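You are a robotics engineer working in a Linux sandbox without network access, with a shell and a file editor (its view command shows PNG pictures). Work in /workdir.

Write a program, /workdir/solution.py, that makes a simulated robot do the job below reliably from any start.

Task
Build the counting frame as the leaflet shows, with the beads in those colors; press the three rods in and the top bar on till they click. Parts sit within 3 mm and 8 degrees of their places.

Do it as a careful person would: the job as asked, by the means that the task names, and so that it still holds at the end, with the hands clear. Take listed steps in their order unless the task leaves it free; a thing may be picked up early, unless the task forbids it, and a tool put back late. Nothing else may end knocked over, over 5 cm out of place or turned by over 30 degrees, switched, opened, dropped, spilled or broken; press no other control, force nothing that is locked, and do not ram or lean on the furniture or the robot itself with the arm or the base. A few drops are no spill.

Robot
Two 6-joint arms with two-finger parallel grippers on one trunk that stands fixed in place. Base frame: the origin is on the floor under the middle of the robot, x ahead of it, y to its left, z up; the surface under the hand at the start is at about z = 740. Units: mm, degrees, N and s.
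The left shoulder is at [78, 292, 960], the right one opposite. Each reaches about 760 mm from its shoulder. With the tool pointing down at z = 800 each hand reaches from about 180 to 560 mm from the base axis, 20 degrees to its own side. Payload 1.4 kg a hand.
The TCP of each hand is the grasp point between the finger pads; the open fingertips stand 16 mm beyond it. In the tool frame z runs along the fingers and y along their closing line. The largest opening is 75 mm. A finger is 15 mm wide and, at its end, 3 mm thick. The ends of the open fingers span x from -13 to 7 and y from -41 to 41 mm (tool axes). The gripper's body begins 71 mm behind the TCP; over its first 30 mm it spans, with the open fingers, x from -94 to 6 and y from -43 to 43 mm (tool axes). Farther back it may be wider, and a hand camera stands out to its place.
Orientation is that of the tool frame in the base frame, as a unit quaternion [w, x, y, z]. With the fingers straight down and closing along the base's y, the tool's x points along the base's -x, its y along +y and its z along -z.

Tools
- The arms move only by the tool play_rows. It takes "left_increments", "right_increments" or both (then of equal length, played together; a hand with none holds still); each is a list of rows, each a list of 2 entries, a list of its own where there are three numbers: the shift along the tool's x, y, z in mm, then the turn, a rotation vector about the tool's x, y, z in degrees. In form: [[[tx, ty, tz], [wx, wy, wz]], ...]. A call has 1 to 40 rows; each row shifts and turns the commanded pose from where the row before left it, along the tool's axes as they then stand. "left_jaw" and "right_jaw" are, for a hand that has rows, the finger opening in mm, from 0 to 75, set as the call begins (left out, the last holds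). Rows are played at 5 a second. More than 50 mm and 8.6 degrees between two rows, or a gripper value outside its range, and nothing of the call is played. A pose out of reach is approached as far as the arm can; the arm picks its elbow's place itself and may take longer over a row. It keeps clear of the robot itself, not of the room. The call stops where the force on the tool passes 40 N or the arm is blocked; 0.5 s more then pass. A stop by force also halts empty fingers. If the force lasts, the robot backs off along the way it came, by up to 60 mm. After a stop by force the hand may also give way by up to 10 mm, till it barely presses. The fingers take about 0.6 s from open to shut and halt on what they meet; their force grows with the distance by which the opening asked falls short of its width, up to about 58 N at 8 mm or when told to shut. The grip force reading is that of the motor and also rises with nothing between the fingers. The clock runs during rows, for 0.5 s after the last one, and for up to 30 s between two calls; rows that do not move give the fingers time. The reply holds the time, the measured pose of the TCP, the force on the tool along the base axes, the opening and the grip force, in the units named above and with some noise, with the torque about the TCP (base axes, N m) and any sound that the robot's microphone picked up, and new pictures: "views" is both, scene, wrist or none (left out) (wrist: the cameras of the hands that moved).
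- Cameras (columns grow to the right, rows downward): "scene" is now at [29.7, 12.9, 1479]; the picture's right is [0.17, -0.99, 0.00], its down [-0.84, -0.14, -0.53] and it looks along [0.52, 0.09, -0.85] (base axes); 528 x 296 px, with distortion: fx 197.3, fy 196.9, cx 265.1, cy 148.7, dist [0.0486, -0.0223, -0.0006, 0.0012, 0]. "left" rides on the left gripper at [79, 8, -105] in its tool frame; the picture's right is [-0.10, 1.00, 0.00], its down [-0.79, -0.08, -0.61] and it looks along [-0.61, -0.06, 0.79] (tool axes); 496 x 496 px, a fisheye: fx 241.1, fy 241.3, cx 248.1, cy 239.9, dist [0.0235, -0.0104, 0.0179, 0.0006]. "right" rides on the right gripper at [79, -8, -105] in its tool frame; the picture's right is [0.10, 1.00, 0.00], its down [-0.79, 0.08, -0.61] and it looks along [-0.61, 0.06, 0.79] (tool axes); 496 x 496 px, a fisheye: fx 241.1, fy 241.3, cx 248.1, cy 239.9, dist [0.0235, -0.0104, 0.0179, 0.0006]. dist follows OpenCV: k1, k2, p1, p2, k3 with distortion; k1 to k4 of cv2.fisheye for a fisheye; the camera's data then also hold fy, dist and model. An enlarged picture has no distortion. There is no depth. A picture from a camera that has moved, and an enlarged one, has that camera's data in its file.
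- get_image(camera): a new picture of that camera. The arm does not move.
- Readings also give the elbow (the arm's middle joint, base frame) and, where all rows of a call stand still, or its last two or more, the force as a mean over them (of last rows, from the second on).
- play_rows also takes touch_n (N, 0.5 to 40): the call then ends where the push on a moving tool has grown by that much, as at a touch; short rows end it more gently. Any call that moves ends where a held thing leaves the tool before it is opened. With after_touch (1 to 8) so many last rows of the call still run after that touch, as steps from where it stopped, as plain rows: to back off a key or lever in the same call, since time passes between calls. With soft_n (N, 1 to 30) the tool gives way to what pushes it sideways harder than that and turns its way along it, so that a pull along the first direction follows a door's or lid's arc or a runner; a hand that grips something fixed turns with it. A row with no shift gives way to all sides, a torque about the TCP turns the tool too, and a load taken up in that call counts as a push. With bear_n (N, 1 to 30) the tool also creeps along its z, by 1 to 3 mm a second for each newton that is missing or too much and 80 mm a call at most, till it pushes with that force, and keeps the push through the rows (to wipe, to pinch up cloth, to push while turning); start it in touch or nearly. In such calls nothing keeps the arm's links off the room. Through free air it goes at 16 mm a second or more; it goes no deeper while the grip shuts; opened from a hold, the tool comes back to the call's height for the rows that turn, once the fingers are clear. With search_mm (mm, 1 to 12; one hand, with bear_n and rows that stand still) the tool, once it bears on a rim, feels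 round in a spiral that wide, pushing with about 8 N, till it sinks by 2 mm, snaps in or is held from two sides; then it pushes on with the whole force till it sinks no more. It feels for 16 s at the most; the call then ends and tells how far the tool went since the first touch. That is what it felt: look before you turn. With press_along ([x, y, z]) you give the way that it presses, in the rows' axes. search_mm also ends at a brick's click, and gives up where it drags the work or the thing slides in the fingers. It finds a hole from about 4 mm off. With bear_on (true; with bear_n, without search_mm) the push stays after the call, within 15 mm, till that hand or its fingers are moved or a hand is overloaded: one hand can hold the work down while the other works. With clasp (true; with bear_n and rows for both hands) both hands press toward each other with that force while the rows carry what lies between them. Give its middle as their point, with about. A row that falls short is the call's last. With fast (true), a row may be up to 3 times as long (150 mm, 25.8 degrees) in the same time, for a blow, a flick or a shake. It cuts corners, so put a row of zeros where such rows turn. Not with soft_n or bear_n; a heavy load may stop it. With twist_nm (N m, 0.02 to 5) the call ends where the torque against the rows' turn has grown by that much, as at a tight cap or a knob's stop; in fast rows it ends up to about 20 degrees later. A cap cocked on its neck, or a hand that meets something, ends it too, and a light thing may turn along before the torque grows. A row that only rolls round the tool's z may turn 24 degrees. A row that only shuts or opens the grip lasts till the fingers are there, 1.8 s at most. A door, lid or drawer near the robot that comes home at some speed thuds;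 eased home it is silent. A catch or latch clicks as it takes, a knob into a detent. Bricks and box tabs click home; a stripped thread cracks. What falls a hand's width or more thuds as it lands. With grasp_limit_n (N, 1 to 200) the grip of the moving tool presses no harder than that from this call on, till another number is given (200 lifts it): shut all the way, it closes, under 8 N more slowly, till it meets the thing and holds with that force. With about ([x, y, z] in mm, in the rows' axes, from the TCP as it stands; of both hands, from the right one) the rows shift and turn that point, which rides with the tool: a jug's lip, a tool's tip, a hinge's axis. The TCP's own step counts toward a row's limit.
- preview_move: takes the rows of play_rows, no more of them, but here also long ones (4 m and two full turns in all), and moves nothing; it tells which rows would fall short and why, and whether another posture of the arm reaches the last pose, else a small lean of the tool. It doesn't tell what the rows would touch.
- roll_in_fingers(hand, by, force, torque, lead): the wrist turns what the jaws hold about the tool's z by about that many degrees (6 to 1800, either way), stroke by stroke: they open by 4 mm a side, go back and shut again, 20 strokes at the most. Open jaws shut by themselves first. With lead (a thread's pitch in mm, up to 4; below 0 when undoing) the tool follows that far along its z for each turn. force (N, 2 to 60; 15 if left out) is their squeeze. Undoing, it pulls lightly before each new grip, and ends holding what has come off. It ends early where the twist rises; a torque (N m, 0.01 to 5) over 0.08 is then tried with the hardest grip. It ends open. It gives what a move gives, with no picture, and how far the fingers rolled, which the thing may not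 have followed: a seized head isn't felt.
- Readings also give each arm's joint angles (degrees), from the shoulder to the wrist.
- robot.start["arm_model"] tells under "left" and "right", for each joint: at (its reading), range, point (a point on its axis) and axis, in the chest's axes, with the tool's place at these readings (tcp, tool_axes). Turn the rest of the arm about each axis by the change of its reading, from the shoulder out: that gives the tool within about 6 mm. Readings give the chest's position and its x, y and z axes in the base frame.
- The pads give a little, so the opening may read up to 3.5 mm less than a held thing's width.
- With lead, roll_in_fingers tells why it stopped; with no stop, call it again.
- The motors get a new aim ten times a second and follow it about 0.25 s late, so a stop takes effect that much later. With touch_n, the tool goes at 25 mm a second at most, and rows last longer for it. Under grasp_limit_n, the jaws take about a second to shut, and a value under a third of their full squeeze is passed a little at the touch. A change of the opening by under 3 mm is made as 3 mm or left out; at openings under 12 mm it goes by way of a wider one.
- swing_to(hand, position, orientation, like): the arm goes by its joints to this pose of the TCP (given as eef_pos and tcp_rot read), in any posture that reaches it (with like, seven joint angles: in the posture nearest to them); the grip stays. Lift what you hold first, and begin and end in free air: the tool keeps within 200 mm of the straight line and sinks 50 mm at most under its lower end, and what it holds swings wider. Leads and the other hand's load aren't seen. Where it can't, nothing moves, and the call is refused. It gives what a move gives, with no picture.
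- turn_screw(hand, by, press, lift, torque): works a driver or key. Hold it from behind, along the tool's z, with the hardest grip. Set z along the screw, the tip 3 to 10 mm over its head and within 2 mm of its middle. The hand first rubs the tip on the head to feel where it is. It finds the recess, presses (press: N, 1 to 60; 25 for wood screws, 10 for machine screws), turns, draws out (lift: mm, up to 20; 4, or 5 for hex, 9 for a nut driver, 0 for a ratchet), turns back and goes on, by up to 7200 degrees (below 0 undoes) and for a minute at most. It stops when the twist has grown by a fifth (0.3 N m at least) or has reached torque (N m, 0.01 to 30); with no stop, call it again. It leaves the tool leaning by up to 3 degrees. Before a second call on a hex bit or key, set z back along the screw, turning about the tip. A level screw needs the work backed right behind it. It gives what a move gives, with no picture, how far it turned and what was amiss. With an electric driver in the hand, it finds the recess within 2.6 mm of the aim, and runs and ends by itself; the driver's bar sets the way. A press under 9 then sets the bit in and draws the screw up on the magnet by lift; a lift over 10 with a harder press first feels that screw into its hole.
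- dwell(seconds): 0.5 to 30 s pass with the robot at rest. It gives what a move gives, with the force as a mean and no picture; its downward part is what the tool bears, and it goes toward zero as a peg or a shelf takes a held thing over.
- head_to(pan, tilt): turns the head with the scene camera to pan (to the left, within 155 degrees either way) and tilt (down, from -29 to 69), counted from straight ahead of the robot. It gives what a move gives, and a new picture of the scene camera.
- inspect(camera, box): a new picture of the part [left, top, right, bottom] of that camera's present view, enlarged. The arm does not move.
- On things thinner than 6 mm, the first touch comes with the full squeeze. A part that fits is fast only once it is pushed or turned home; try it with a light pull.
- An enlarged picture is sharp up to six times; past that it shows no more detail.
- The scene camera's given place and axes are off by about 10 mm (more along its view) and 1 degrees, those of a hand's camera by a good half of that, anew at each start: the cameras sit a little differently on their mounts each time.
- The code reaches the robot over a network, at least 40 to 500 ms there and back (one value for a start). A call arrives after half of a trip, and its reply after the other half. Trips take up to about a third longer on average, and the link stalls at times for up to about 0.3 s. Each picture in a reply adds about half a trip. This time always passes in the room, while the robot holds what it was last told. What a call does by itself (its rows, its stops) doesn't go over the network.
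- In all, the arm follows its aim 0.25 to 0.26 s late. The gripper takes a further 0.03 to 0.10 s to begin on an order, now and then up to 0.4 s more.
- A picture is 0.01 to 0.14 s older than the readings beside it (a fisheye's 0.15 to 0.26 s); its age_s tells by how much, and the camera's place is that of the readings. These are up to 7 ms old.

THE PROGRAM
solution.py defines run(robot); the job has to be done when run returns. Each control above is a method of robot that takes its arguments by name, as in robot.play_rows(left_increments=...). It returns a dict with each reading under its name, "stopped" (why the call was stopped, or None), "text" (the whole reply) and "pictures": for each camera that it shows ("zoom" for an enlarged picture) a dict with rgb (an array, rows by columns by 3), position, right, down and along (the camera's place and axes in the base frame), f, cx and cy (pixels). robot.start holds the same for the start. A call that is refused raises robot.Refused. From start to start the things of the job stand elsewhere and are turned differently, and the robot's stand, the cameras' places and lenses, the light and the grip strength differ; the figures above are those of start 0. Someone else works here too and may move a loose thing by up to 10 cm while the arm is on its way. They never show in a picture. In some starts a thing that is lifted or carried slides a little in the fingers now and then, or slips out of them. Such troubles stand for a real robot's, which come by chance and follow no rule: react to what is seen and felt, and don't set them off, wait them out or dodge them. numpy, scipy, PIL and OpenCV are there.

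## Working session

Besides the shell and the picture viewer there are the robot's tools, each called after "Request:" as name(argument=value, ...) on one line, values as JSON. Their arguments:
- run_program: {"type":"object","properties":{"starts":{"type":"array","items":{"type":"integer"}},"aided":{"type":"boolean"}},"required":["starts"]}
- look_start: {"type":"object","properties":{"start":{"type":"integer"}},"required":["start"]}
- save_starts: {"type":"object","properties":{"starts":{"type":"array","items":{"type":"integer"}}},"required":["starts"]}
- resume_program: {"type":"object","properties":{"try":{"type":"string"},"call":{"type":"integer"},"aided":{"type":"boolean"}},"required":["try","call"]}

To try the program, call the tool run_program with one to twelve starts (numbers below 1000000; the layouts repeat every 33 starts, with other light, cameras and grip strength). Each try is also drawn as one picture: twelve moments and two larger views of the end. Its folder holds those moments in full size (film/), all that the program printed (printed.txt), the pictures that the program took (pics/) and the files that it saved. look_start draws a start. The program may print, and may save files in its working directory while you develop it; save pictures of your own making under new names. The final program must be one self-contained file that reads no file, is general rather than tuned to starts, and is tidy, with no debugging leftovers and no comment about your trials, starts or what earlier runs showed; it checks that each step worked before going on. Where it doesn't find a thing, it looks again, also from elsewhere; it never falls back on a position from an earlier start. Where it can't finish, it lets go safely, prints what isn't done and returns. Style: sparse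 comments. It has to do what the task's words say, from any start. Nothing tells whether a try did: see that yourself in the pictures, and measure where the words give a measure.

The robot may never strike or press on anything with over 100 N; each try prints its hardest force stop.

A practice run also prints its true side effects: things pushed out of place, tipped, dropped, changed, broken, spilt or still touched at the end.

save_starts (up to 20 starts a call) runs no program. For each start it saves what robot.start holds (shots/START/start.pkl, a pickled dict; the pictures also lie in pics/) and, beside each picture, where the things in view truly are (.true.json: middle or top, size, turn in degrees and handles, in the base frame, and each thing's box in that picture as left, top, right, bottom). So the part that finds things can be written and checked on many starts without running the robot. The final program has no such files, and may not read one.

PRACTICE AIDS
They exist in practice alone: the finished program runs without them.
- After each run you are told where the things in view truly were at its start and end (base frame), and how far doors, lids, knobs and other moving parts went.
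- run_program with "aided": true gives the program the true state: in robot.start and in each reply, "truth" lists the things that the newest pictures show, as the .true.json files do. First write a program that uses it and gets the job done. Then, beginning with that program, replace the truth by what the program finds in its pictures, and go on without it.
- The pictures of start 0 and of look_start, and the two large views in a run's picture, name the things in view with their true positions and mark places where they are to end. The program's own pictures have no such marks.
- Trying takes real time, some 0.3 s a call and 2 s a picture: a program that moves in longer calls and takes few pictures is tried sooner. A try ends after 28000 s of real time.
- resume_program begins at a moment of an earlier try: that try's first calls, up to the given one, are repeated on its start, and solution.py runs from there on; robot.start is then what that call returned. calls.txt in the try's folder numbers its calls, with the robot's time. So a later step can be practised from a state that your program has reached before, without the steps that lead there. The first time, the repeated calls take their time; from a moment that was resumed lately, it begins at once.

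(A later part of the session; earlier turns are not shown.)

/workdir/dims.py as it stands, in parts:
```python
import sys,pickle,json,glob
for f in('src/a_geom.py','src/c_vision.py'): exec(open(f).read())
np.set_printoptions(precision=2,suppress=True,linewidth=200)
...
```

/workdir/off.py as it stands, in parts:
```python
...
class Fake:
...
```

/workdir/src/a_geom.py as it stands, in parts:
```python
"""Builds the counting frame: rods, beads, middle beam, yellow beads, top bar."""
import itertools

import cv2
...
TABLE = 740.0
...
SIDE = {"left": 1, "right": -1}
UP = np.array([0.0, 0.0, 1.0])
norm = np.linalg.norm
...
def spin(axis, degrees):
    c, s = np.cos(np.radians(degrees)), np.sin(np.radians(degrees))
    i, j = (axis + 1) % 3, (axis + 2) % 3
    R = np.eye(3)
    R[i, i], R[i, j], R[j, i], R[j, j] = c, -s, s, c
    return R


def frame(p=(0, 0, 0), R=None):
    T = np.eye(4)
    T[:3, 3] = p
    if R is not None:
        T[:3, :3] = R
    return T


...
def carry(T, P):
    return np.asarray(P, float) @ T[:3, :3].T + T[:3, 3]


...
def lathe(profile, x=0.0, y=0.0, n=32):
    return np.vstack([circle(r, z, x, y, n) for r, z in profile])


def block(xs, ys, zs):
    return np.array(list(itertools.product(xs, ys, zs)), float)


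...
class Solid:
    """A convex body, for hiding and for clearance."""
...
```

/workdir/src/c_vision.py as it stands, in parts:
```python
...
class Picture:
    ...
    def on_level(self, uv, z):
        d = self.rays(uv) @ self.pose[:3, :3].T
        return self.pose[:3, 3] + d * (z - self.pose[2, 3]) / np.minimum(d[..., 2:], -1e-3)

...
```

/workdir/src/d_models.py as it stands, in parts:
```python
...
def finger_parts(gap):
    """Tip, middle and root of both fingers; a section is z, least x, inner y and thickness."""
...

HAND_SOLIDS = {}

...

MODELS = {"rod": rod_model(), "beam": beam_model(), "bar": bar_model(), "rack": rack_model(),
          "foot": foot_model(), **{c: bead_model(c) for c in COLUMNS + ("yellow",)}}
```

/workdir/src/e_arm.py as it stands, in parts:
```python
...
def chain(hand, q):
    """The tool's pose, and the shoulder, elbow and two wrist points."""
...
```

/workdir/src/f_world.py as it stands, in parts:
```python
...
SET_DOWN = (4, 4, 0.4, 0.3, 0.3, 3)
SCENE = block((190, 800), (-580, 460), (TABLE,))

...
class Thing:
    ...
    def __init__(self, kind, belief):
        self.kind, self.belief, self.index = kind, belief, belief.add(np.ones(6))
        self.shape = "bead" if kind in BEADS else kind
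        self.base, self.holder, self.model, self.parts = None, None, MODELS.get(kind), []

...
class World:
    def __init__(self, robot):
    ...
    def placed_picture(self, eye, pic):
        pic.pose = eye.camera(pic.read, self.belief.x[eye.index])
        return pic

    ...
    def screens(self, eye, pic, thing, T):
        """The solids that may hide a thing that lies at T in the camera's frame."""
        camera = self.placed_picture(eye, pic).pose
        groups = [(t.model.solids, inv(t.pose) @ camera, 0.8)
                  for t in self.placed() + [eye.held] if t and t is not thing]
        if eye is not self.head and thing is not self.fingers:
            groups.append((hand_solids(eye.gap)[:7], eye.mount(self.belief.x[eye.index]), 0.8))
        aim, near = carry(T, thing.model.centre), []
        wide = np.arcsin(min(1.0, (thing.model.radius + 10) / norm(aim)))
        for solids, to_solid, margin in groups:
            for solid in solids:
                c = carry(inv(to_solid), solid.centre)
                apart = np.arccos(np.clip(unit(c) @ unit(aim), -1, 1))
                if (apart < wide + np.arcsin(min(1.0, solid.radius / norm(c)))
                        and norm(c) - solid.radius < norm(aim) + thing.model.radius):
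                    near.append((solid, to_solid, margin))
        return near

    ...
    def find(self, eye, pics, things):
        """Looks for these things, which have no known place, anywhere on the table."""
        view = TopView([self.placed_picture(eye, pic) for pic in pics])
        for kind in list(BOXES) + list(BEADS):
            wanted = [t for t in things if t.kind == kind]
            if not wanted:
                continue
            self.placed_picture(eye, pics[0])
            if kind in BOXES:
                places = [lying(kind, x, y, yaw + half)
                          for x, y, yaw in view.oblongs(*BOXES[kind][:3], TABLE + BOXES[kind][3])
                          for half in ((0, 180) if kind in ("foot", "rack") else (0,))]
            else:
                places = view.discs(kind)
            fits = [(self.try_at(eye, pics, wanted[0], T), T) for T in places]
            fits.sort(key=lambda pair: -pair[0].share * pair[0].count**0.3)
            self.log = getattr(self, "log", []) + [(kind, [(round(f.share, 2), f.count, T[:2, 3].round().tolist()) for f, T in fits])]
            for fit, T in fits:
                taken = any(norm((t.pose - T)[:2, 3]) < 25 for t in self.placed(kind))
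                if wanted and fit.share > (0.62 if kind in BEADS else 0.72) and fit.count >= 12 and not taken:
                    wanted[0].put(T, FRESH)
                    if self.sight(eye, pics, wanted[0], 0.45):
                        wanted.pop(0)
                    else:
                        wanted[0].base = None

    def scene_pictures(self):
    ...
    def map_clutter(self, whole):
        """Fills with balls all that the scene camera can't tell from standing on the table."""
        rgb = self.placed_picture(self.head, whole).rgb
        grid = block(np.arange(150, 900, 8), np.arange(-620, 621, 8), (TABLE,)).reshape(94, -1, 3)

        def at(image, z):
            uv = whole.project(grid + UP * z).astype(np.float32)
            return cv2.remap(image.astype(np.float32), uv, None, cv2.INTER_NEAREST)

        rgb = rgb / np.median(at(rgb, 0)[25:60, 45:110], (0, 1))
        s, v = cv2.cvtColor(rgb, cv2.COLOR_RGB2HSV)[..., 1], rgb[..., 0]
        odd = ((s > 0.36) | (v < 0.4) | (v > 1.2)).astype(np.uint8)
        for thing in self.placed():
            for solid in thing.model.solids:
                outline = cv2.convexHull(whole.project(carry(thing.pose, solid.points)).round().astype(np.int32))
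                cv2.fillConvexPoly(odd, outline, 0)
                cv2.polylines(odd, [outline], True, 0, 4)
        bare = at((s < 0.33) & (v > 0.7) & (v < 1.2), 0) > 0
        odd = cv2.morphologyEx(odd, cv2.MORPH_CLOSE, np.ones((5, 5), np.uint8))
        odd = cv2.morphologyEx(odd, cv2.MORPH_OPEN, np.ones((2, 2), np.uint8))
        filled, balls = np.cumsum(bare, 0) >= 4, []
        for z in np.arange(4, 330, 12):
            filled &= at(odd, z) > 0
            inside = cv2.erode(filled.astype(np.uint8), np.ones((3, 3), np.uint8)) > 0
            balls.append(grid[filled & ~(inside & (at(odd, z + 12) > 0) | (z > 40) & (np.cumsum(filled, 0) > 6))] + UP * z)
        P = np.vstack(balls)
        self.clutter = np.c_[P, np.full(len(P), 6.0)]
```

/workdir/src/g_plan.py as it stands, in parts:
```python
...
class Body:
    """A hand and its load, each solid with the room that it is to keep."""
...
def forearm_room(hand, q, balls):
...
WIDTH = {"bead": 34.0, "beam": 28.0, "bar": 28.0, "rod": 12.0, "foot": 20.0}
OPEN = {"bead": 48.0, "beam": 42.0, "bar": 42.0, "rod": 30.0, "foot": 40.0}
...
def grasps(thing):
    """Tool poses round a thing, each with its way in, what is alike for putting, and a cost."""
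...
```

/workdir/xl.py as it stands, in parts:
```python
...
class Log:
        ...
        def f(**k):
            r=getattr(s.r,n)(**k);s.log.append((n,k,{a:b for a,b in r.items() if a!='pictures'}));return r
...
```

```bash
cd /workdir && cat src/g_plan.py xl.py e8.py pl.py pl2.py off.py
```

```text
# ---------------------------------------------------------------- keeping clear

class Body:
    """A hand and its load, each solid with the room that it is to keep."""

    def __init__(self, gap, load=None, grip=None):
        solids, margins = list(hand_solids(gap)), [1.5, 2.5, 4] * 2 + [6] * 5
        floors = [0, 2, 4] * 2 + [5] * 5
        if load is not None:
            solids += [Solid(carry(grip, s.points)) for s in load.model.solids]
        extra = [5] * (len(solids) - len(margins))
        self.normals = np.vstack([s.normals for s in solids])
        self.offsets = np.concatenate([s.offsets - m for s, m in zip(solids, margins + extra)])
        self.starts = np.cumsum([0] + [len(s.offsets) for s in solids[:-1]])
        self.points = np.vstack([s.points for s in solids])
        self.floors = np.concatenate([np.full(len(s.points), f) for s, f in zip(solids, floors + extra)])

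    def room(self, T, balls, tips=0.0):
        """The least room to spare with the tool at T; the fingertips are given so much more."""
        corners = carry(T, self.points)
        room = min(40.0, (corners[:, 2] - TABLE - np.where(self.floors, self.floors, -tips)).min())
        near = balls[((balls[:, :3] > corners.min(0) - 30) & (balls[:, :3] < corners.max(0) + 30)).all(1)]
        if len(near):
            out = (near[:, :3] - T[:3, 3]) @ (T[:3, :3] @ self.normals.T) + self.offsets
            room = min(room, (np.maximum.reduceat(out, self.starts, 1).min(1) - near[:, 3]).min())
        return room


def forearm_room(hand, q, balls):
    _, elbow, wrist, _ = chain(hand, q)[1]
    near = balls[balls[:, 2] > min(elbow[2], wrist[2]) - 110, :3]
    if not len(near):
        return 40.0
    s = np.clip((near - wrist) @ (elbow - wrist) / FORE**2, 0, 1)
    return norm(near - wrist - s[:, None] * (elbow - wrist), axis=1).min() - 70


def within_reach(arm, T):
    for _ in range(25):
        if arm.joints(T)[1] > 2:
            return T
        T = shifted(T, 6 * unit((60, 300 * SIDE[arm.name], T[2, 3]) - T[:3, 3]))
    return None


def sweep(hand, stops, pace):
    """Joint angles through these stops, so many mm apart at the tool."""
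    path = []
    for a, b in zip(stops, stops[1:]):
        poses = [chain(hand, a + (b - a) * s)[0] for s in (0, 0.25, 0.5, 0.75, 1)]
        steps = np.array([step_of(inv(A) @ B) for A, B in zip(poses, poses[1:])])
        n = int(4 * max(norm(steps[:, :3], axis=1).max() / pace,
                        norm(steps[:, 3:], axis=1).max() / min(7.5, pace / 3))) + 1
        path += [a + (b - a) * (i + 1) / n for i in range(n)]
    return path


def route(arm, goal, body, balls):
    """Stops (joint angles) of a low, clear way to the goal, and the room along it."""
    start, name = arm.pose, arm.name
    ends = np.array([start[:3, 3], goal[:3, 3]])
    rooms = np.array([body.room(T, balls) for T in (start, goal)])

    def ways():
        yield []
        for top in TABLE + np.array([70, 110, 150, 190, 230, 270, 330]):
            lifts = [raised(T, top - T[2, 3]) for T in (start, goal) if T[2, 3] < top]
            yield from ([T] for T in lifts)
            yield from [lifts] * (len(lifts) == 2)
            for back in (50, 120):
                yield [shifted(raised(T, max(0, top - T[2, 3])), -back * unit(T[:3, 2] * (1, 1, 0)))
                       for T in (start, goal)]
        rng = np.random.default_rng(0)
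        for _ in range(60):
            yield [shifted(T, rng.uniform((-110, -90, 0), (40, 90, 200))) for T in (start, goal)]

    best = (-np.inf, None)
    for vias in ways():
        vias = [within_reach(arm, T) for T in vias]
        if any(T is None for T in vias):
            continue
        stops, least = [solve(name, T)[0] for T in [start] + vias + [goal]], np.inf
        for q in sweep(name, stops, 14):
            T = chain(name, q)[0]
            wanted = min(14, (rooms + 0.2 * norm(ends - T[:3, 3], axis=1)).min() - 1.5)
            least = min(least, min(body.room(T, balls), forearm_room(name, q, balls)) - wanted)
            if least < best[0]:
                break
        if least > best[0]:
            best = (least, stops)
        if least >= 0:
            break
    return best[1], best[0]


# ---------------------------------------------------------------- ways to take and put

WIDTH = {"bead": 34.0, "beam": 28.0, "bar": 28.0, "rod": 12.0, "foot": 20.0}
OPEN = {"bead": 48.0, "beam": 42.0, "bar": 42.0, "rod": 30.0, "foot": 40.0}
TILTS = (0, 10, 20, 28, 35, 40, 44, 48, 51)
ROD_TOP = ROD_FOOT + ROD
LEAN = 6.0


def tool_at(point, yaw, tilt, pad):
    R = tool_turn(yaw, tilt)
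    return frame(point - R @ pad, R)


def table_grasp(point, yaw, tilt):
    """The tool's pose with the fingertips just over the table, on both sides of a point."""
    s, c = np.sin(np.radians(tilt)), np.cos(np.radians(tilt))
    x, corner = 6 * s - 1, 7.8 if tilt > 0 else -4.1
    return tool_at(point, yaw, tilt, (x, 0, 16 - (point[2] - TABLE - 1.0 - (corner - x) * s) / c))


def cost_at(arm, body, balls, poses, tips=0.0):
    """What it costs an arm to be at these poses, in reach, posture and room."""
    costs = []
    for T in poses:
        q, spare = arm.joints(T)
        if spare < 0:
            return np.inf
        costs.append(3 * np.exp(-spare / 8) + ((q[4] - 90) / 70) ** 2 + (q[5] / 130) ** 2
                     + max(0, q[2] - 150) / 10)
    room = forearm_room(arm.name, q, balls)
    for T in poses:
        room = min(room, body.room(T, balls, tips))
        if room < 0:
            return np.inf
    return max(costs) + 4 * np.exp(-room / 2.5)


class Hold:
    """A way to take a thing: the tool's pose in the thing's frame, and where it comes from."""

    def __init__(self, arm, thing, T, away, key, cost):
        self.arm, self.thing, self.away, self.key, self.cost = arm, thing, away, key, cost
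        self.G = inv(thing.pose) @ T

    def tool(self, share=0.0):
        return shifted(self.thing.pose @ self.G, share * self.away)


def grasps(thing):
    """Tool poses round a thing, each with its way in, what is alike for putting, and a cost."""
    T = thing.pose
    if thing.shape == "bead":
        for yaw, tilt in itertools.product(range(-135, 136, 10), (-15,) + TILTS):
            yield table_grasp(T[:3, 3], yaw, tilt), 42 * UP, tilt, ((tilt - 20) / 35) ** 2
    elif thing.kind != "rod":
        for side, tilt, off in itertools.product((0, 180), (-15,) + TILTS[:-1], (0, 21, -21, 61)):
            yaw = yaw_of(T) + side
            tool = table_grasp(T[:3, 3] - off * spin(2, yaw)[:, 0], yaw, tilt)
            yield tool, 45 * UP, (tilt, off), ((tilt - 10) / 40) ** 2 + abs(off) / 25
    elif lean_of(T) < 20:
        for yaw, tilt, z in itertools.product(range(-100, 101, 10), (35, 45, 55), (80, 92, 104)):
            tool = tool_at(carry(T, (0, 0, z - 6 - ROD / 2)), yaw, tilt, (-3, 0, 4))
            yield tool, 25 * UP - 60 * spin(2, yaw)[:, 0], (tilt, z), ((tilt - 45) / 20) ** 2 + (z - 80) / 20
    else:
        for side, tilt, off in itertools.product((0, 180), (-35, -28, -15) + TILTS, (-12, 5, 18)):
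            yaw = np.degrees(np.arctan2(T[1, 2], T[0, 2])) + side
            yield table_grasp(carry(T, (0, 0, off)), yaw, tilt), 42 * UP, (side, tilt, off), abs(off - 5) / 30


def holds(arms, thing, balls):
    body, found = Body(OPEN[thing.shape]), []
    for T, away, key, cost in grasps(thing):
        for arm in arms:
            path = [T, shifted(T, 0.4 * away), shifted(T, away)] + [raised(T, 35)] * bool(thing.holder)
            found.append(Hold(arm, thing, T, away, key, cost + cost_at(arm, body, balls, path[::-1], 12)))
    return sorted((h for h in found if h.cost < np.inf), key=lambda h: h.cost)


def seat_for(kind, column=1, level=0):
    z = {"rod": ROD_FOOT + ROD / 2, "beam": SHOULDER + 6, "yellow": SHOULDER + 20,
         "bar": NECK + 8.5}.get(kind, PLATE + 8 + 16 * level)
    return frame(((column - 1) * PITCH, 0, z))


def entry(thing, seat):
    """How far over its seat a part first meets the frame."""
    top = {"rod": PLATE, "bead": ROD_TOP}.get(thing.shape, POST_TOP)
    return top + half_height(thing.kind) - seat[2, 3]


def leaning(T, G, degrees):
    """A rod at T, leant about its lower end along the closing line of the fingers."""
    end = T @ frame((0, 0, -ROD / 2))
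    return end @ frame(R=turn(np.cross(UP, G[:3, 1]) * degrees)) @ frame((0, 0, ROD / 2))


def best_put(arm, thing, G, seat, foot, balls):
    """The cost, the part's turn, and its height at release (for a rod, its lean) at a seat."""
    body, top, best = Body(WIDTH[thing.shape] + 8), entry(thing, seat), (np.inf, 0, 0)
    for yaw in range(0, 360, 180 if thing.shape in ("beam", "bar") else 10):
        T = foot @ seat @ flat(0, 0, 0, yaw)
        over = raised(T, top + 14) @ G
        if arm.joints(over)[1] < 0:
            continue
        if thing.kind == "rod":
            out = shifted(T @ G, -45 * unit((T @ G)[:3, 2] * (1, 1, 0)))
            options = [([over, leaning(raised(T, top), G, 1.3 * a) @ G, out, T @ G], a, 0) for a in (LEAN, -LEAN)]
        else:
            most = {"bead": top - 20, "beam": 20, "bar": 0}[thing.shape]
            heights = [z for z in list(np.arange(most, 1, -8)) + [0] if z <= most]
            options = [([over, raised(T, (top + z) / 2) @ G, raised(T, z) @ G], z,
                        max(0, z - 40) / 40 if thing.shape == "bead" else z / 10) for z in heights]
        for poses, value, extra in options:
            cost = cost_at(arm, body, balls, poses) + extra
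            if cost == np.inf and thing.kind != "rod":
                break
            best = min(best, (cost, yaw, value))
    return best


def plan(arms, things, seat, foot, balls_without):
    """The best hold by which one of these things can be brought straight to a seat."""
    puts, best = {}, (np.inf, None)
    for thing in things:
        balls = balls_without(thing)
        for hold in holds(arms, thing, balls):
            if hold.cost >= best[0]:
                break
            key = (hold.arm.name, hold.key)
            if key not in puts:
                puts[key] = best_put(hold.arm, thing, hold.G, seat, foot, balls)[0]
            if hold.cost + puts[key] < best[0]:
                best = (hold.cost + puts[key], hold)
    return best


np.set_printoptions(precision=1,suppress=True,linewidth=200)
class Trouble(Exception): pass
def travel(w,a,goal,gap=None,without=(),pace=30):
    body=Body(max(a.gap,gap or 0),a.held,a.held and a.held.own)
    stops,room=route(a,goal,body,w.balls(*without))
    if room<-3: raise Trouble(f'no way {room}')
    qs=[a.joints(chain(a.name,q)[0])[0] for q in sweep(a.name,stops,pace)]
    r=a.play(a.rows_through(qs),jaw=gap)
    if r['stopped']: print('stopped',r['stopped'])
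def look(w,a,things=None,n=0,zoom=False):
    pic=w.photo(a);out=[];pics=[pic]
    if zoom: pics=[pic,w.photo(a,(124,116,372,364))]
    things=list(things or [])
    for t in things+[t for t in w.in_view(pic) if t not in things][:n]:
        b=t.pose;p=a.pose;f=w.sight(a,pics,t)
        out.append(f"{t.kind} {f.share:.2f}/{f.count} d{norm((inv(p)@b-inv(a.pose)@t.pose)[:3,3]):.1f}" if f else t.kind+' NO')
    print(' look',*out);return pic
def begin(robot,arms='lr'):
    w=World(robot)
    for a in w.arms: a.line(frame((210,470*SIDE[a.name],1000),tool_turn(20*SIDE[a.name],0)),30)
    robot.head_to(pan=-6,tilt=60)
    whole,pics=w.scene_pictures()
    w.find(w.head,pics,[t for t in w.things if t.kind!='rod']);w.map_clutter(whole)
    for a in w.arms:
        s=SIDE[a.name]
        if a.name[0] not in arms: continue
        for k,(p,yaw,tilt) in enumerate((((330,170,960),-15,0),((360,20,940),-70,15),((330,280,880),0,-10),((430,240,900),-20,35))):
            travel(w,a,frame(np.array(p)*(1,s,1),tool_turn(yaw*s,tilt)),75 if k<2 else 36)
            pic=w.photo(a);f=w.sight_fingers(a,[pic])
            n=w.get_bearings(a,pic) if k<2 else 0
            ok=[w.sight(a,[pic],t) is not None for t in w.in_view(w.placed_picture(a,pic),360)[:9]]
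            print(a.name,f and round(f.share,2),n,sum(ok),len(ok),end='; ')
        print(w.belief.x[a.index][:18])
        travel(w,a,frame((210,470*s,1000),tool_turn(20*s,0)),75)
    return w
def show(a,r,tag=''):
    print(tag,a.pose[:3,3],'F',np.array(r[a.name+'_force']),'M',r[a.name+'_moment'],'gap',a.gap,r[a.name+'_gripper_force'],r['stopped'],[l for l in r['text'].split('\n') if 'sound' in l.lower() or 'click' in l.lower()])

import pickle
class Log:
    def __init__(s,robot): s.r=robot;s.start=robot.start;s.Refused=robot.Refused;s.log=[('start',{},{k:v for k,v in robot.start.items() if k!='pictures'})]
    def __getattr__(s,n):
        def f(**k):
            r=getattr(s.r,n)(**k);s.log.append((n,k,{a:b for a,b in r.items() if a!='pictures'}));return r
        return f
def run(robot):
    L=Log(robot)
    try: test(L)
    finally: pickle.dump(L.log,open('log.pkl','wb'))
def shove(a,d,n=4,**k):
    v=a.cmdR.T@np.array(d,float)/n
    return a.play([[v.tolist(),[0,0,0]]]*n+[[[0,0,0],[0,0,0]]]*2,**k)
def upright(a,t,point,at,yaw,tilt):
    R=tool_turn(yaw,tilt);R=aligning(R@t.own[:3,2],UP)@R
    return frame(point-R@carry(t.own,at),R)
def extra(r): return [l for l in r['text'].split('\n') if not l.startswith(('left','right','chest','head','t:'))]
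def get_rod(w,a,k,tilt=45,z=80):
    rack=w.rack;rod=w.things[4+k];slot=sorted(rack.parts,key=lambda p:-carry(rack.pose,p[1][:3,3])[1])[0]
    G=inv(rack.pose)@tool_at(carry(rack.pose,(slot[1][0,3],0,z)),5,tilt,(-3,0,4))
    back=lambda d:rack.pose@G@frame((0,0,-d))
    travel(w,a,back(70),32);look(w,a,[rack]);a.line(back(30));a.line(back(0),6)
    a.wait(4,jaw=0)
    T=a.pose;rod.put(inv(T)@rack.pose@slot[1],(2,1,2,2,2,.01),a);a.held=rod;rack.bear([p for p in rack.parts if p is not slot])
    a.line(raised(T,50),6);a.line(shifted(a.pose,(-50,0,0)));return rod
def test(robot):
    w=begin(robot,'r');a=w.arms[1];foot=w.foot;rod=get_rod(w,a,0)
    low=(0,0,-ROD/2);hole=lambda z:carry(foot.pose,(0,0,z))
    tip=lambda:carry(inv(foot.pose)@rod.pose,low)
    def aim(z,lean=0,off=(0,0,0)):
        T=upright(a,rod,hole(z),low,15,45);u=T[:3,1];R=turn(np.cross(u,UP)*lean)@T[:3,:3]
        return frame(hole(z)+off-R@carry(rod.own,low),R)
    travel(w,a,aim(PLATE+25));look(w,a,[rod,foot])
    for err in((0,0),(1.5,0),(-1.5,0),(0,1.5),(0,-1.5),(2.5,0)):
        u=aim(0)[:3,1];e=u*err[1]+np.cross(u,UP)*err[0]
        a.line(aim(PLATE+9,6,2.5*u+e),5);rod.loosen((.3,.3,.3,.5,.5,.01));look(w,a,[rod,foot]);p=carry(rod.own,low)
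        a.line(aim(PLATE+3,6,2.5*u+e),3);o=[tip()]
        a.press([(aim(PLATE,6,2.5*u+e),(0,0,0),2),(aim(PLATE-1,6,2.5*u+e),(0,0,-3),2)],p);o.append(tip())
        a.press([(aim(PLATE-1,6,e),-3*UP-u*1,3),(aim(PLATE-1,6,e),-3*UP-u*3,4)],p);o.append(tip())
        a.press([(aim(PLATE-3,0,e),-3*UP-u*1,5),(aim(PLATE-6,0,e),-3*UP,3)],p);o.append(tip())
        print(err,*o,np.array(a.reply['right_force']),extra(a.reply))
        a.line(aim(PLATE+12),4)
    a.line(aim(PLATE+9,6,2.5*u),5);look(w,a,[rod,foot]);p=carry(rod.own,low)
    a.press([(aim(PLATE,6,2.5*u),(0,0,0),4),(aim(PLATE-1,6,2.5*u),(0,0,-3),2),(aim(PLATE-1,6),-3*UP-u*1,3),(aim(PLATE-1,6),-3*UP-u*3,4),(aim(PLATE-3),-3*UP-u*1,5),(aim(PLATE-6),-3*UP,3)],p)
    if tip()[2]<PLATE-2:
      for f in(5,8,11,14,18,22,26,30):
        r=a.press([(aim(max(tip()[2]-2,9)),-f*UP,4)],p);print(f,tip(),np.array(r['right_force']),extra(r))
        if extra(r): break
      w.photo(a,(124,0,372,200))
      a.press([(aim(tip()[2]),0*UP,6)],p);a.wait(3,jaw=30);a.held=None;a.line(a.pose@frame((0,0,-50)))
    look(w,a,[foot]);w.photo(a,(100,0,400,300))
from off import *
import os
def world(n):
    run=(glob.glob(f'runs/008_start{n}') or [None])[0]
    if run:
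        f=f'tmp/w{n}.pkl'
        r=Fake(run);w=World(r)
        if not os.path.exists(f):
            whole,pics=w.scene_pictures();w.find(w.head,pics,[t for t in w.things if t.kind!='rod']);w.map_clutter(whole)
            pickle.dump(([t.own for t in w.things],w.clutter),open(f,'wb'))
        P,w.clutter=pickle.load(open(f,'rb'))
        for t,T in zip(w.things,P):
            if t.kind!='rod': t.put(T)
        return w
    class R: start=pickle.load(open(f'shots/{n}/start.pkl','rb'))
    w=World(R)
    for t in truth(n):
        k=t['name'].split()[0].replace('counting','foot')
        for u in w.things:
            if u.kind==k and u.base is None: u.put(lying(k,*t['centre'][:2],t['yaw']));break
    w.rack.put(lying('rack',*(w.foot.pose[:2,3]+(55,-197)),-90))
    return w
STEPS=[('rod',c,0) for c in range(3)]+[(k,c,l) for c,k in enumerate(COLUMNS) for l in range(4)]+[('beam',1,0)]+[('yellow',c,0) for c in range(3)]+[('bar',1,0)]
if __name__=='__main__':
  for n in map(int,sys.argv[1:]):
    w=world(n);t0=time.time();out=[]
    early={t:len(holds(w.arms,t,w.balls(t))) for t in w.placed() if t.shape=='bead'}
    for k,c,l in STEPS:
        seat=seat_for(k,c,l);ts=[t for t in w.things if t.kind==k and t.base is not None and t.holder is not w.foot]
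        if not ts: continue
        cost,h=plan(w.arms,ts,seat,w.foot.pose,w.balls)
        t=h.thing if h else ts[0]
        if h: out.append(f'{k[0]}{h.arm.name[0].upper()}{h.key}:{cost:.0f}'.replace(' ',''))
        else: out.append(f'[{k} {t.pose[:2,3].round()} holds {len(holds(w.arms,t,w.balls(t)))} early {early.get(t)}]')
        t.put(seat,holder=w.foot)
    print(n,round(time.time()-t0),*out,flush=True)
from pl import *
names='tipL midL rootL tipR midR rootR palm motor wrist stalk cam'.split()
for n in map(int,sys.argv[1:]):
    w=world(n)
    for t in w.placed():
        if t.shape!='bead' or t.pose[0,3]<560: continue
        B=w.balls(t)
        if holds(w.arms,t,B): continue
        body=Body(44);res=[]
        for a in w.arms:
            for yaw in range(-90,91,3):
                for tilt in range(20,53,2):
                    T=table_grasp(t.pose[:3,3],yaw,tilt)
                    if solve(a.name,T)[1]<1: continue
                    out=(B[:,:3]-T[:3,3])@(T[:3,:3]@body.normals.T)+body.offsets
                    d=np.maximum.reduceat(out,body.starts,1)-B[:,3:]
                    res.append((round(d.min(),1),a.name,yaw,tilt,names[d.min(0).argmin()],carry(inv(w.foot.pose),B[d.min(1).argmin(),:3]).round().tolist()))
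        print(n,t.kind,carry(inv(w.foot.pose),t.pose[:3,3])[:2].round(),len(res),max(res) if res else None,flush=True)
import sys,glob,json,pickle,time
exec(''.join(open(f).read() for f in sorted(glob.glob('src/*.py'))))
np.set_printoptions(precision=1,suppress=True,linewidth=200)
def data(f):
    d=json.load(open(f[:-4]+'.json'));d['rgb']=cv2.imread(f)[...,::-1];return d
class Fake:
    class Refused(Exception): pass
    def __init__(s,run):
        s.n=int(run.split('start')[1].strip('/'));s.start=pickle.load(open(f'shots/{s.n%33}/start.pkl','rb'))
        s.files=sorted(glob.glob(run+'/pics/*.png'),key=lambda f:int(f.split('/')[-1].split('_')[0]));
        for f in s.files[:3]: s.start['pictures'][f[:-4].split('_')[-1]]=data(f)
        s.files=s.files[4:]
    def get_image(s,camera): return {'pictures':{camera:data(s.files.pop(0))}}
    def inspect(s,camera,box): return {'pictures':{'zoom':data(s.files.pop(0))}}
def truth(n):
    th={}
    for f in glob.glob(f'shots/{n%33}/pics/*.true.json'):
        for t in json.load(open(f))['things']: th[(t['name'],tuple(t['centre']))]=t
    return list(th.values())
def paint(pic,sc=1): return cv2.resize((np.clip(pic.rgb*.6,0,1)*255).astype(np.uint8)[...,::-1],None,fx=sc,fy=sc,interpolation=cv2.INTER_CUBIC).copy()
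def draw(img,pic,model,T,screens=(),sc=1,mm=1.2):
    P,uv,n,c=visible_edges(pic,model,T,screens)
    if len(P)<3: return img
    scale=np.maximum(mm*pic.f[0]/norm(carry(T,P),axis=1),2);o,w=find_edges(pic,uv,n,c,scale)
    for a,oo,ww,s in zip(uv,o,w,scale):
        ok=ww>.15 and abs(oo)<max(.9,.45*s)
        cv2.circle(img,tuple((((a+.5)*sc-.5)*16).astype(int)),14,(0,255,0) if ok else (255,0,255),-1,cv2.LINE_AA,4)
    return img
```

View /workdir/start0/pics/000_scene.png

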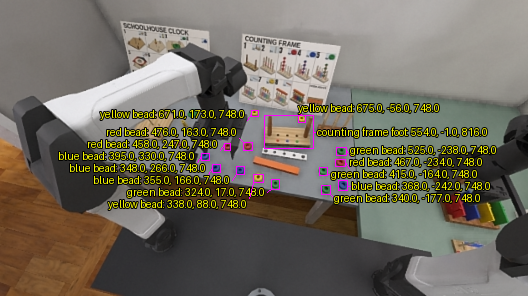

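```bash
cd /workdir && ls runs runs/012* runs/011* | head -60; cat shots/0/pics/000_scene.true.json | head -c 1500; cat build.sh
```

```text
runs:
002_start1
003_start0
004_start0
005_start0
006_start0
007_start3
008_start0
008_start1
008_start17
008_start4
008_start8
008_start9
009_start0
010_start0
011_start0
012_start0

runs/011_start0:
calls.txt
film
film.png
log.pkl
pics
printed.txt
solution.py

runs/012_start0:
calls.txt
film
film.png
leaf.pkl
log.pkl
pics
printed.txt
shots.pkl
solution.py
{"time_s": 0.0, "things": [{"name": "counting frame foot", "centre": [554.0, -1.0, 816.0], "size": [200.0, 90.0, 152.0], "yaw": -83.0, "tilt": 0, "foot_top_z": [740.0, 892.0], "box": [264, 115, 313, 148]}, {"name": "red bead", "centre": [458.0, 247.0, 748.0], "size": [34.0, 34.0, 16.0], "yaw": 142.0, "tilt": 0, "foot_top_z": [740.0, 756.0], "box": [224, 143, 230, 150]}, {"name": "red bead", "centre": [476.0, 163.0, 748.0], "size": [34.0, 34.0, 16.0], "yaw": 104.0, "tilt": 0, "foot_top_z": [740.0, 756.0], "box": [243, 142, 252, 150]}, {"name": "red bead", "centre": [467.0, -234.0, 748.0], "size": [34.0, 34.0, 16.0], "yaw": -144.0, "tilt": 0, "foot_top_z": [740.0, 756.0], "box": [335, 159, 345, 166]}, {"name": "red bead", "centre": [539.0, 263.0, 748.0], "size": [34.0, 34.0, 16.0], "yaw": -167.0, "tilt": 0, "foot_top_z": [740.0, 756.0]}, {"name": "blue bead", "centre": [348.0, 266.0, 748.0], "size": [34.0, 34.0, 16.0], "yaw": 99.0, "tilt": 0, "foot_top_z": [740.0, 756.0], "box": [212, 164, 220, 172]}, {"name": "blue bead", "centre": [368.0, -242.0, 748.0], "size": [34.0, 34.0, 16.0], "yaw": 130.0, "tilt": 0, "foot_top_z": [740.0, 756.0], "box": [338, 180, 347, 190]}, {"name": "blue bead", "centre": [395.0, 330.0, 748.0], "size": [34.0, 34.0, 16.0], "yaw": 119.0, "tilt": 0, "foot_top_z":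 [740.0, 756.0], "box": [201, 153, 209, 160]}, {"name": "blue bead", "centre": [355.0, 166.0, 748.0], "size": [34.0, 34.0, 16.0], "yaw": 140.0, "tilt": 0, "foot_top_z": [740.0, 756.0], "box": [23#!/bin/bash
# build.sh [extra files] -> solution.py
cd /workdir; cat src/*.py "$@" > solution.py
```

```bash
cd /workdir && cat > an12.py <<'E'
from pl import *
r=Fake('runs/008_start4');w=World(r)
whole,pics=w.scene_pictures();w.find(w.head,pics,[t for t in w.things if t.kind!='rod'])
w.placed_picture(w.head,whole)
c=np.array([(199,20),(564,6),(215,292),(522,273)])/3.5+(190,10)
bl,br=whole.on_level(c[2:],TABLE)
print(bl,br,norm(bl-br))
for z in range(880,1100,15):
    tl,tr=whole.on_level(c[:2],z)
    print(z,tl,tr,norm(tl-tr).round(), (tl-bl), (tr-br))
E
python an12.py
```

```text
[740.7 -24.2 740. ] [ 734.7 -451.   740. ] 426.81195971426075
880 [1128.   -36.2  880. ] [1114.6 -571.   880. ] 535.0 [387.3 -12.  140. ] [ 379.9 -120.1  140. ]
895 [1100.   -35.5  895. ] [1086.9 -556.7  895. ] 521.0 [359.2 -11.3 155. ] [ 352.2 -105.7  155. ]
910 [1072.   -34.8  910. ] [1059.2 -542.3  910. ] 508.0 [331.2 -10.6 170. ] [324.5 -91.3 170. ]
925 [1043.9  -34.1  925. ] [1031.5 -527.9  925. ] 494.0 [303.2  -9.9 185. ] [296.9 -77.  185. ]
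940 [1015.9  -33.3  940. ] [1003.9 -513.6  940. ] 480.0 [275.2  -9.1 200. ] [269.2 -62.6 200. ]
955 [987.9 -32.6 955. ] [ 976.2 -499.2  955. ] 467.0 [247.2  -8.4 215. ] [241.5 -48.2 215. ]
970 [959.9 -31.9 970. ] [ 948.5 -484.8  970. ] 453.0 [219.2  -7.7 230. ] [213.8 -33.8 230. ]
985 [931.9 -31.2 985. ] [ 920.8 -470.4  985. ] 439.0 [191.1  -7.  245. ] [186.2 -19.5 245. ]
1000 [ 903.9  -30.5 1000. ] [ 893.2 -456.1 1000. ] 426.0 [163.1  -6.3 260. ] [158.5  -5.1 260. ]
1015 [ 875.8  -29.8 1015. ] [ 865.5 -441.7 1015. ] 412.0 [135.1  -5.6 275. ] [130.8   9.3 275. ]
1030 [ 847.8  -29.  1030. ] [ 837.8 -427.3 1030. ] 398.0 [107.1  -4.8 290. ] [103.2  23.6 290. ]
1045 [ 819.8  -28.3 1045. ] [ 810.2 -413.  1045. ] 385.0 [ 79.1  -4.1 305. ] [ 75.5  38.  305. ]
1060 [ 791.8  -27.6 1060. ] [ 782.5 -398.6 1060. ] 371.0 [ 51.1  -3.4 320. ] [ 47.8  52.4 320. ]
1075 [ 763.8  -26.9 1075. ] [ 754.8 -384.2 1075. ] 357.0 [ 23.1  -2.7 335. ] [ 20.1  66.8 335. ]
1090 [ 735.8  -26.2 1090. ] [ 727.1 -369.8 1090. ] 344.0 [ -5.  -2. 350.] [ -7.5  81.1 350. ]
```

```bash
cd /workdir && python - <<'E'
import re
p='src/d_models.py';s=open(p).read()
a=s.index('HAND_SOLIDS = {}');b=s.index('MODELS = {"rod"')
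s=s[:a]+'''@functools.cache
def hand_solids(hand, gap):
    """Fingers, palm, motor and wrist, and last the camera's stalk and the camera."""
    wide = max(44, gap / 2 + 27)
    camera = frame((86, 8 * SIDE[hand], -115), spin(1, -38))
    return [Solid(p) for p in finger_parts(gap) + [
        block((-94, 8), (-wide, wide), (-63, -76)),
        block((-94, 6), (-44, 44), (-76, -96)),
        lathe([(33, -96), (33, -200)], -44, n=10),
        block((-20, 80), (-9, 9), (-109, -121)),
        carry(camera, block((-13, 13), (-13, 13), (-13, 13)))]]


'''+s[b:]
open(p,'w').write(s)
p='src/a_geom.py';s=open(p).read()
s=s.replace('import itertools\n','import functools\nimport itertools\n');open(p,'w').write(s)
p='src/f_world.py';s=open(p).read()
s=s.replace('hand_solids(eye.gap)[:7]','hand_solids(eye.name, round(eye.gap))[:7]')
s=s.replace('''            self.log = getattr(self, "log", []) + [(kind, [(round(f.share, 2), f.count, T[:2, 3].round().tolist()) for f, T in fits])]
''','')
a=s.index('        filled, balls = np.cumsum(bare')
s=s[:a]+'''        layers = np.arange(4, 330, 12)
        filled = np.logical_and.accumulate([at(odd, z) > 0 for z in layers]) & (np.cumsum(bare, 0) >= 4)
        leaflet = cv2.dilate(filled[17].astype(np.uint8), np.ones((15, 5), np.uint8))
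        balls = []
        for z, here, above in zip(layers, filled, filled[1:]):
            inside = cv2.erode(here.astype(np.uint8), np.ones((3, 3), np.uint8)) > 0
            skin = here & ~(inside & above | (z > 40) & (np.cumsum(here, 0) > 6))
            balls.append(grid[skin] + UP * z + np.outer(leaflet[skin], (LEAFLET_SLOPE * z, 0, 0)))
        P = np.vstack(balls)
        self.clutter = np.c_[P, np.full(len(P), 6.0)]


'''
s=s.replace('SCENE = block','LEAFLET_SLOPE = 0.45\nSCENE = block')
open(p,'w').write(s)
p='src/g_plan.py';s=open(p).read()
s=s.replace('''    def __init__(self, gap, load=None, grip=None):
        solids, margins = list(hand_solids(gap)),''','''    def __init__(self, arm, gap, load=None, grip=None):
        solids, margins = list(hand_solids(arm.name, round(gap))),''')
a=s.index('def forearm_room');b=s.index('def within_reach')
s=s[:a]+'''def forearm_room(hand, q, balls):
    """The room left by the forearm, the wrist's link and the wrist's outer motor."""
    _, elbow, wrist, hub = chain(hand, q)[1]
    out = spin(2, -SIDE[hand] * q[0]) @ spin(1, q[1:4].sum() - 180)[:, 0]
    limbs = ((elbow, wrist, 58), (wrist, hub, 50), (hub, hub + 85 * out, 48))
    near = balls[balls[:, 2] > min(b[2] for _, b, _ in limbs) - 100, :3]
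    room = 40.0
    for a, b, r in limbs if len(near) else ():
        s = np.clip((near - a) @ (b - a) / norm(b - a) ** 2, 0, 1)
        room = min(room, norm(near - a - s[:, None] * (b - a), axis=1).min() - r - 6)
    return room


'''+s[b:]
s=s.replace('''    body, found = Body(OPEN[thing.shape]), []
    for T, away, key, cost in grasps(thing):
        for arm in arms:
''','''    found = []
    for arm in arms:
        body = Body(arm, OPEN[thing.shape])
        for T, away, key, cost in grasps(thing):
''')
s=s.replace('Body(WIDTH[thing.shape] + 8)','Body(arm, WIDTH[thing.shape] + 8)')
open(p,'w').write(s)
E
sed -i 's/body=Body(44);res=\[\]/res=[]/; s/        for a in w.arms:$/        for a in w.arms:\n            body=Body(a,44)/' pl2.py
rm -f tmp/w*.pkl; (python pl.py 0 1 4 > tmp/a.txt 2>&1 &) ; python pl.py 8 9 17; sleep 15; cat tmp/a.txt; python pl2.py 0 1 4 8 9 17
```

```text
8 30 rR(45,80):0 rR(45,80):0 rR(55,80):1 rR35:2 rR35:2 rR40:2 rL48:4 bR35:2 bR28:1 bR48:1 bR48:2 gR28:2 gR28:2 gR35:2 [green [ 741. -320.] holds 0 early 0] bR(48,0):6 yR35:1 yR48:2 [yellow [658. -60.] holds 0 early 1] bR(48,0):5
9 38 rR(45,80):0 rR(45,80):0 rR(55,80):1 rR28:2 rR28:2 rR48:3 rL51:4 bR28:2 bR35:1 bR35:1 bR28:1 gL44:2 gL44:2 gR28:1 gR28:1 bL(48,0):3 yR28:0 yR28:1 yR35:1 bL(48,21):2
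17 26 rR(45,80):1 rR(45,80):1 rR(55,80):2 rR35:2 rR35:2 rR35:2 rL48:2 bR35:2 bR35:2 bR35:1 bL40:1 gR40:2 gR44:2 gR44:2 gL35:2 bR(48,61):8 yR35:1 yL44:1 [yellow [667. -10.] holds 0 early 0] bR(48,21):5
0 36 rR(45,80):0 rR(45,80):1 rR(55,80):1 rL35:2 rL35:2 rL35:1 rR40:1 bR40:2 bL40:2 bL40:1 bR44:1 gL44:2 gL44:2 gL44:2 gR35:2 bL(48,0):5 yL35:1 yL44:1 yR44:5 bL(48,0):3
1 32 rR(45,80):0 rR(45,80):1 rR(55,80):1 rR35:2 rR44:2 rL40:2 rR35:3 bR28:2 bR28:1 bR28:1 bR28:1 gR28:2 gR28:2 gR40:2 gR28:1 bR(40,-21):4 yR35:0 yR44:1 [yellow [637. -21.] holds 0 early 1] bR(48,0):3
4 32 rR(45,80):0 rR(45,80):0 rR(55,80):1 rR28:2 rR28:1 rR48:2 rR40:2 bR20:1 bR20:1 bR44:2 [blue [ 689. -148.] holds 0 early 4] gR20:2 gR20:1 gR20:1 gR20:1 bR(-15,0):3 yR28:0 yR20:0 yR40:1 bR(-15,0):2
8 green [202. 176.] 56 (np.float64(-10.0), 'right', 3, 46, 'cam', [226.0, 42.0, 21.0])
9 yellow [-198.  -11.] 698 (np.float64(-3.6), 'right', 27, 26, 'stalk', [-223.0, 70.0, 95.0])
17 green [-125. -127.] 209 (np.float64(-13.6), 'right', -30, 48, 'cam', [-60.0, -4.0, 19.0])
17 green [-231. -139.] 207 (np.float64(-14.2), 'right', -9, 38, 'wrist', [-241.0, -70.0, 137.0])
17 yellow [  26. -109.] 140 (np.float64(4.9), 'left', -48, 50, 'wrist', [80.0, 0.0, 144.0])
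```

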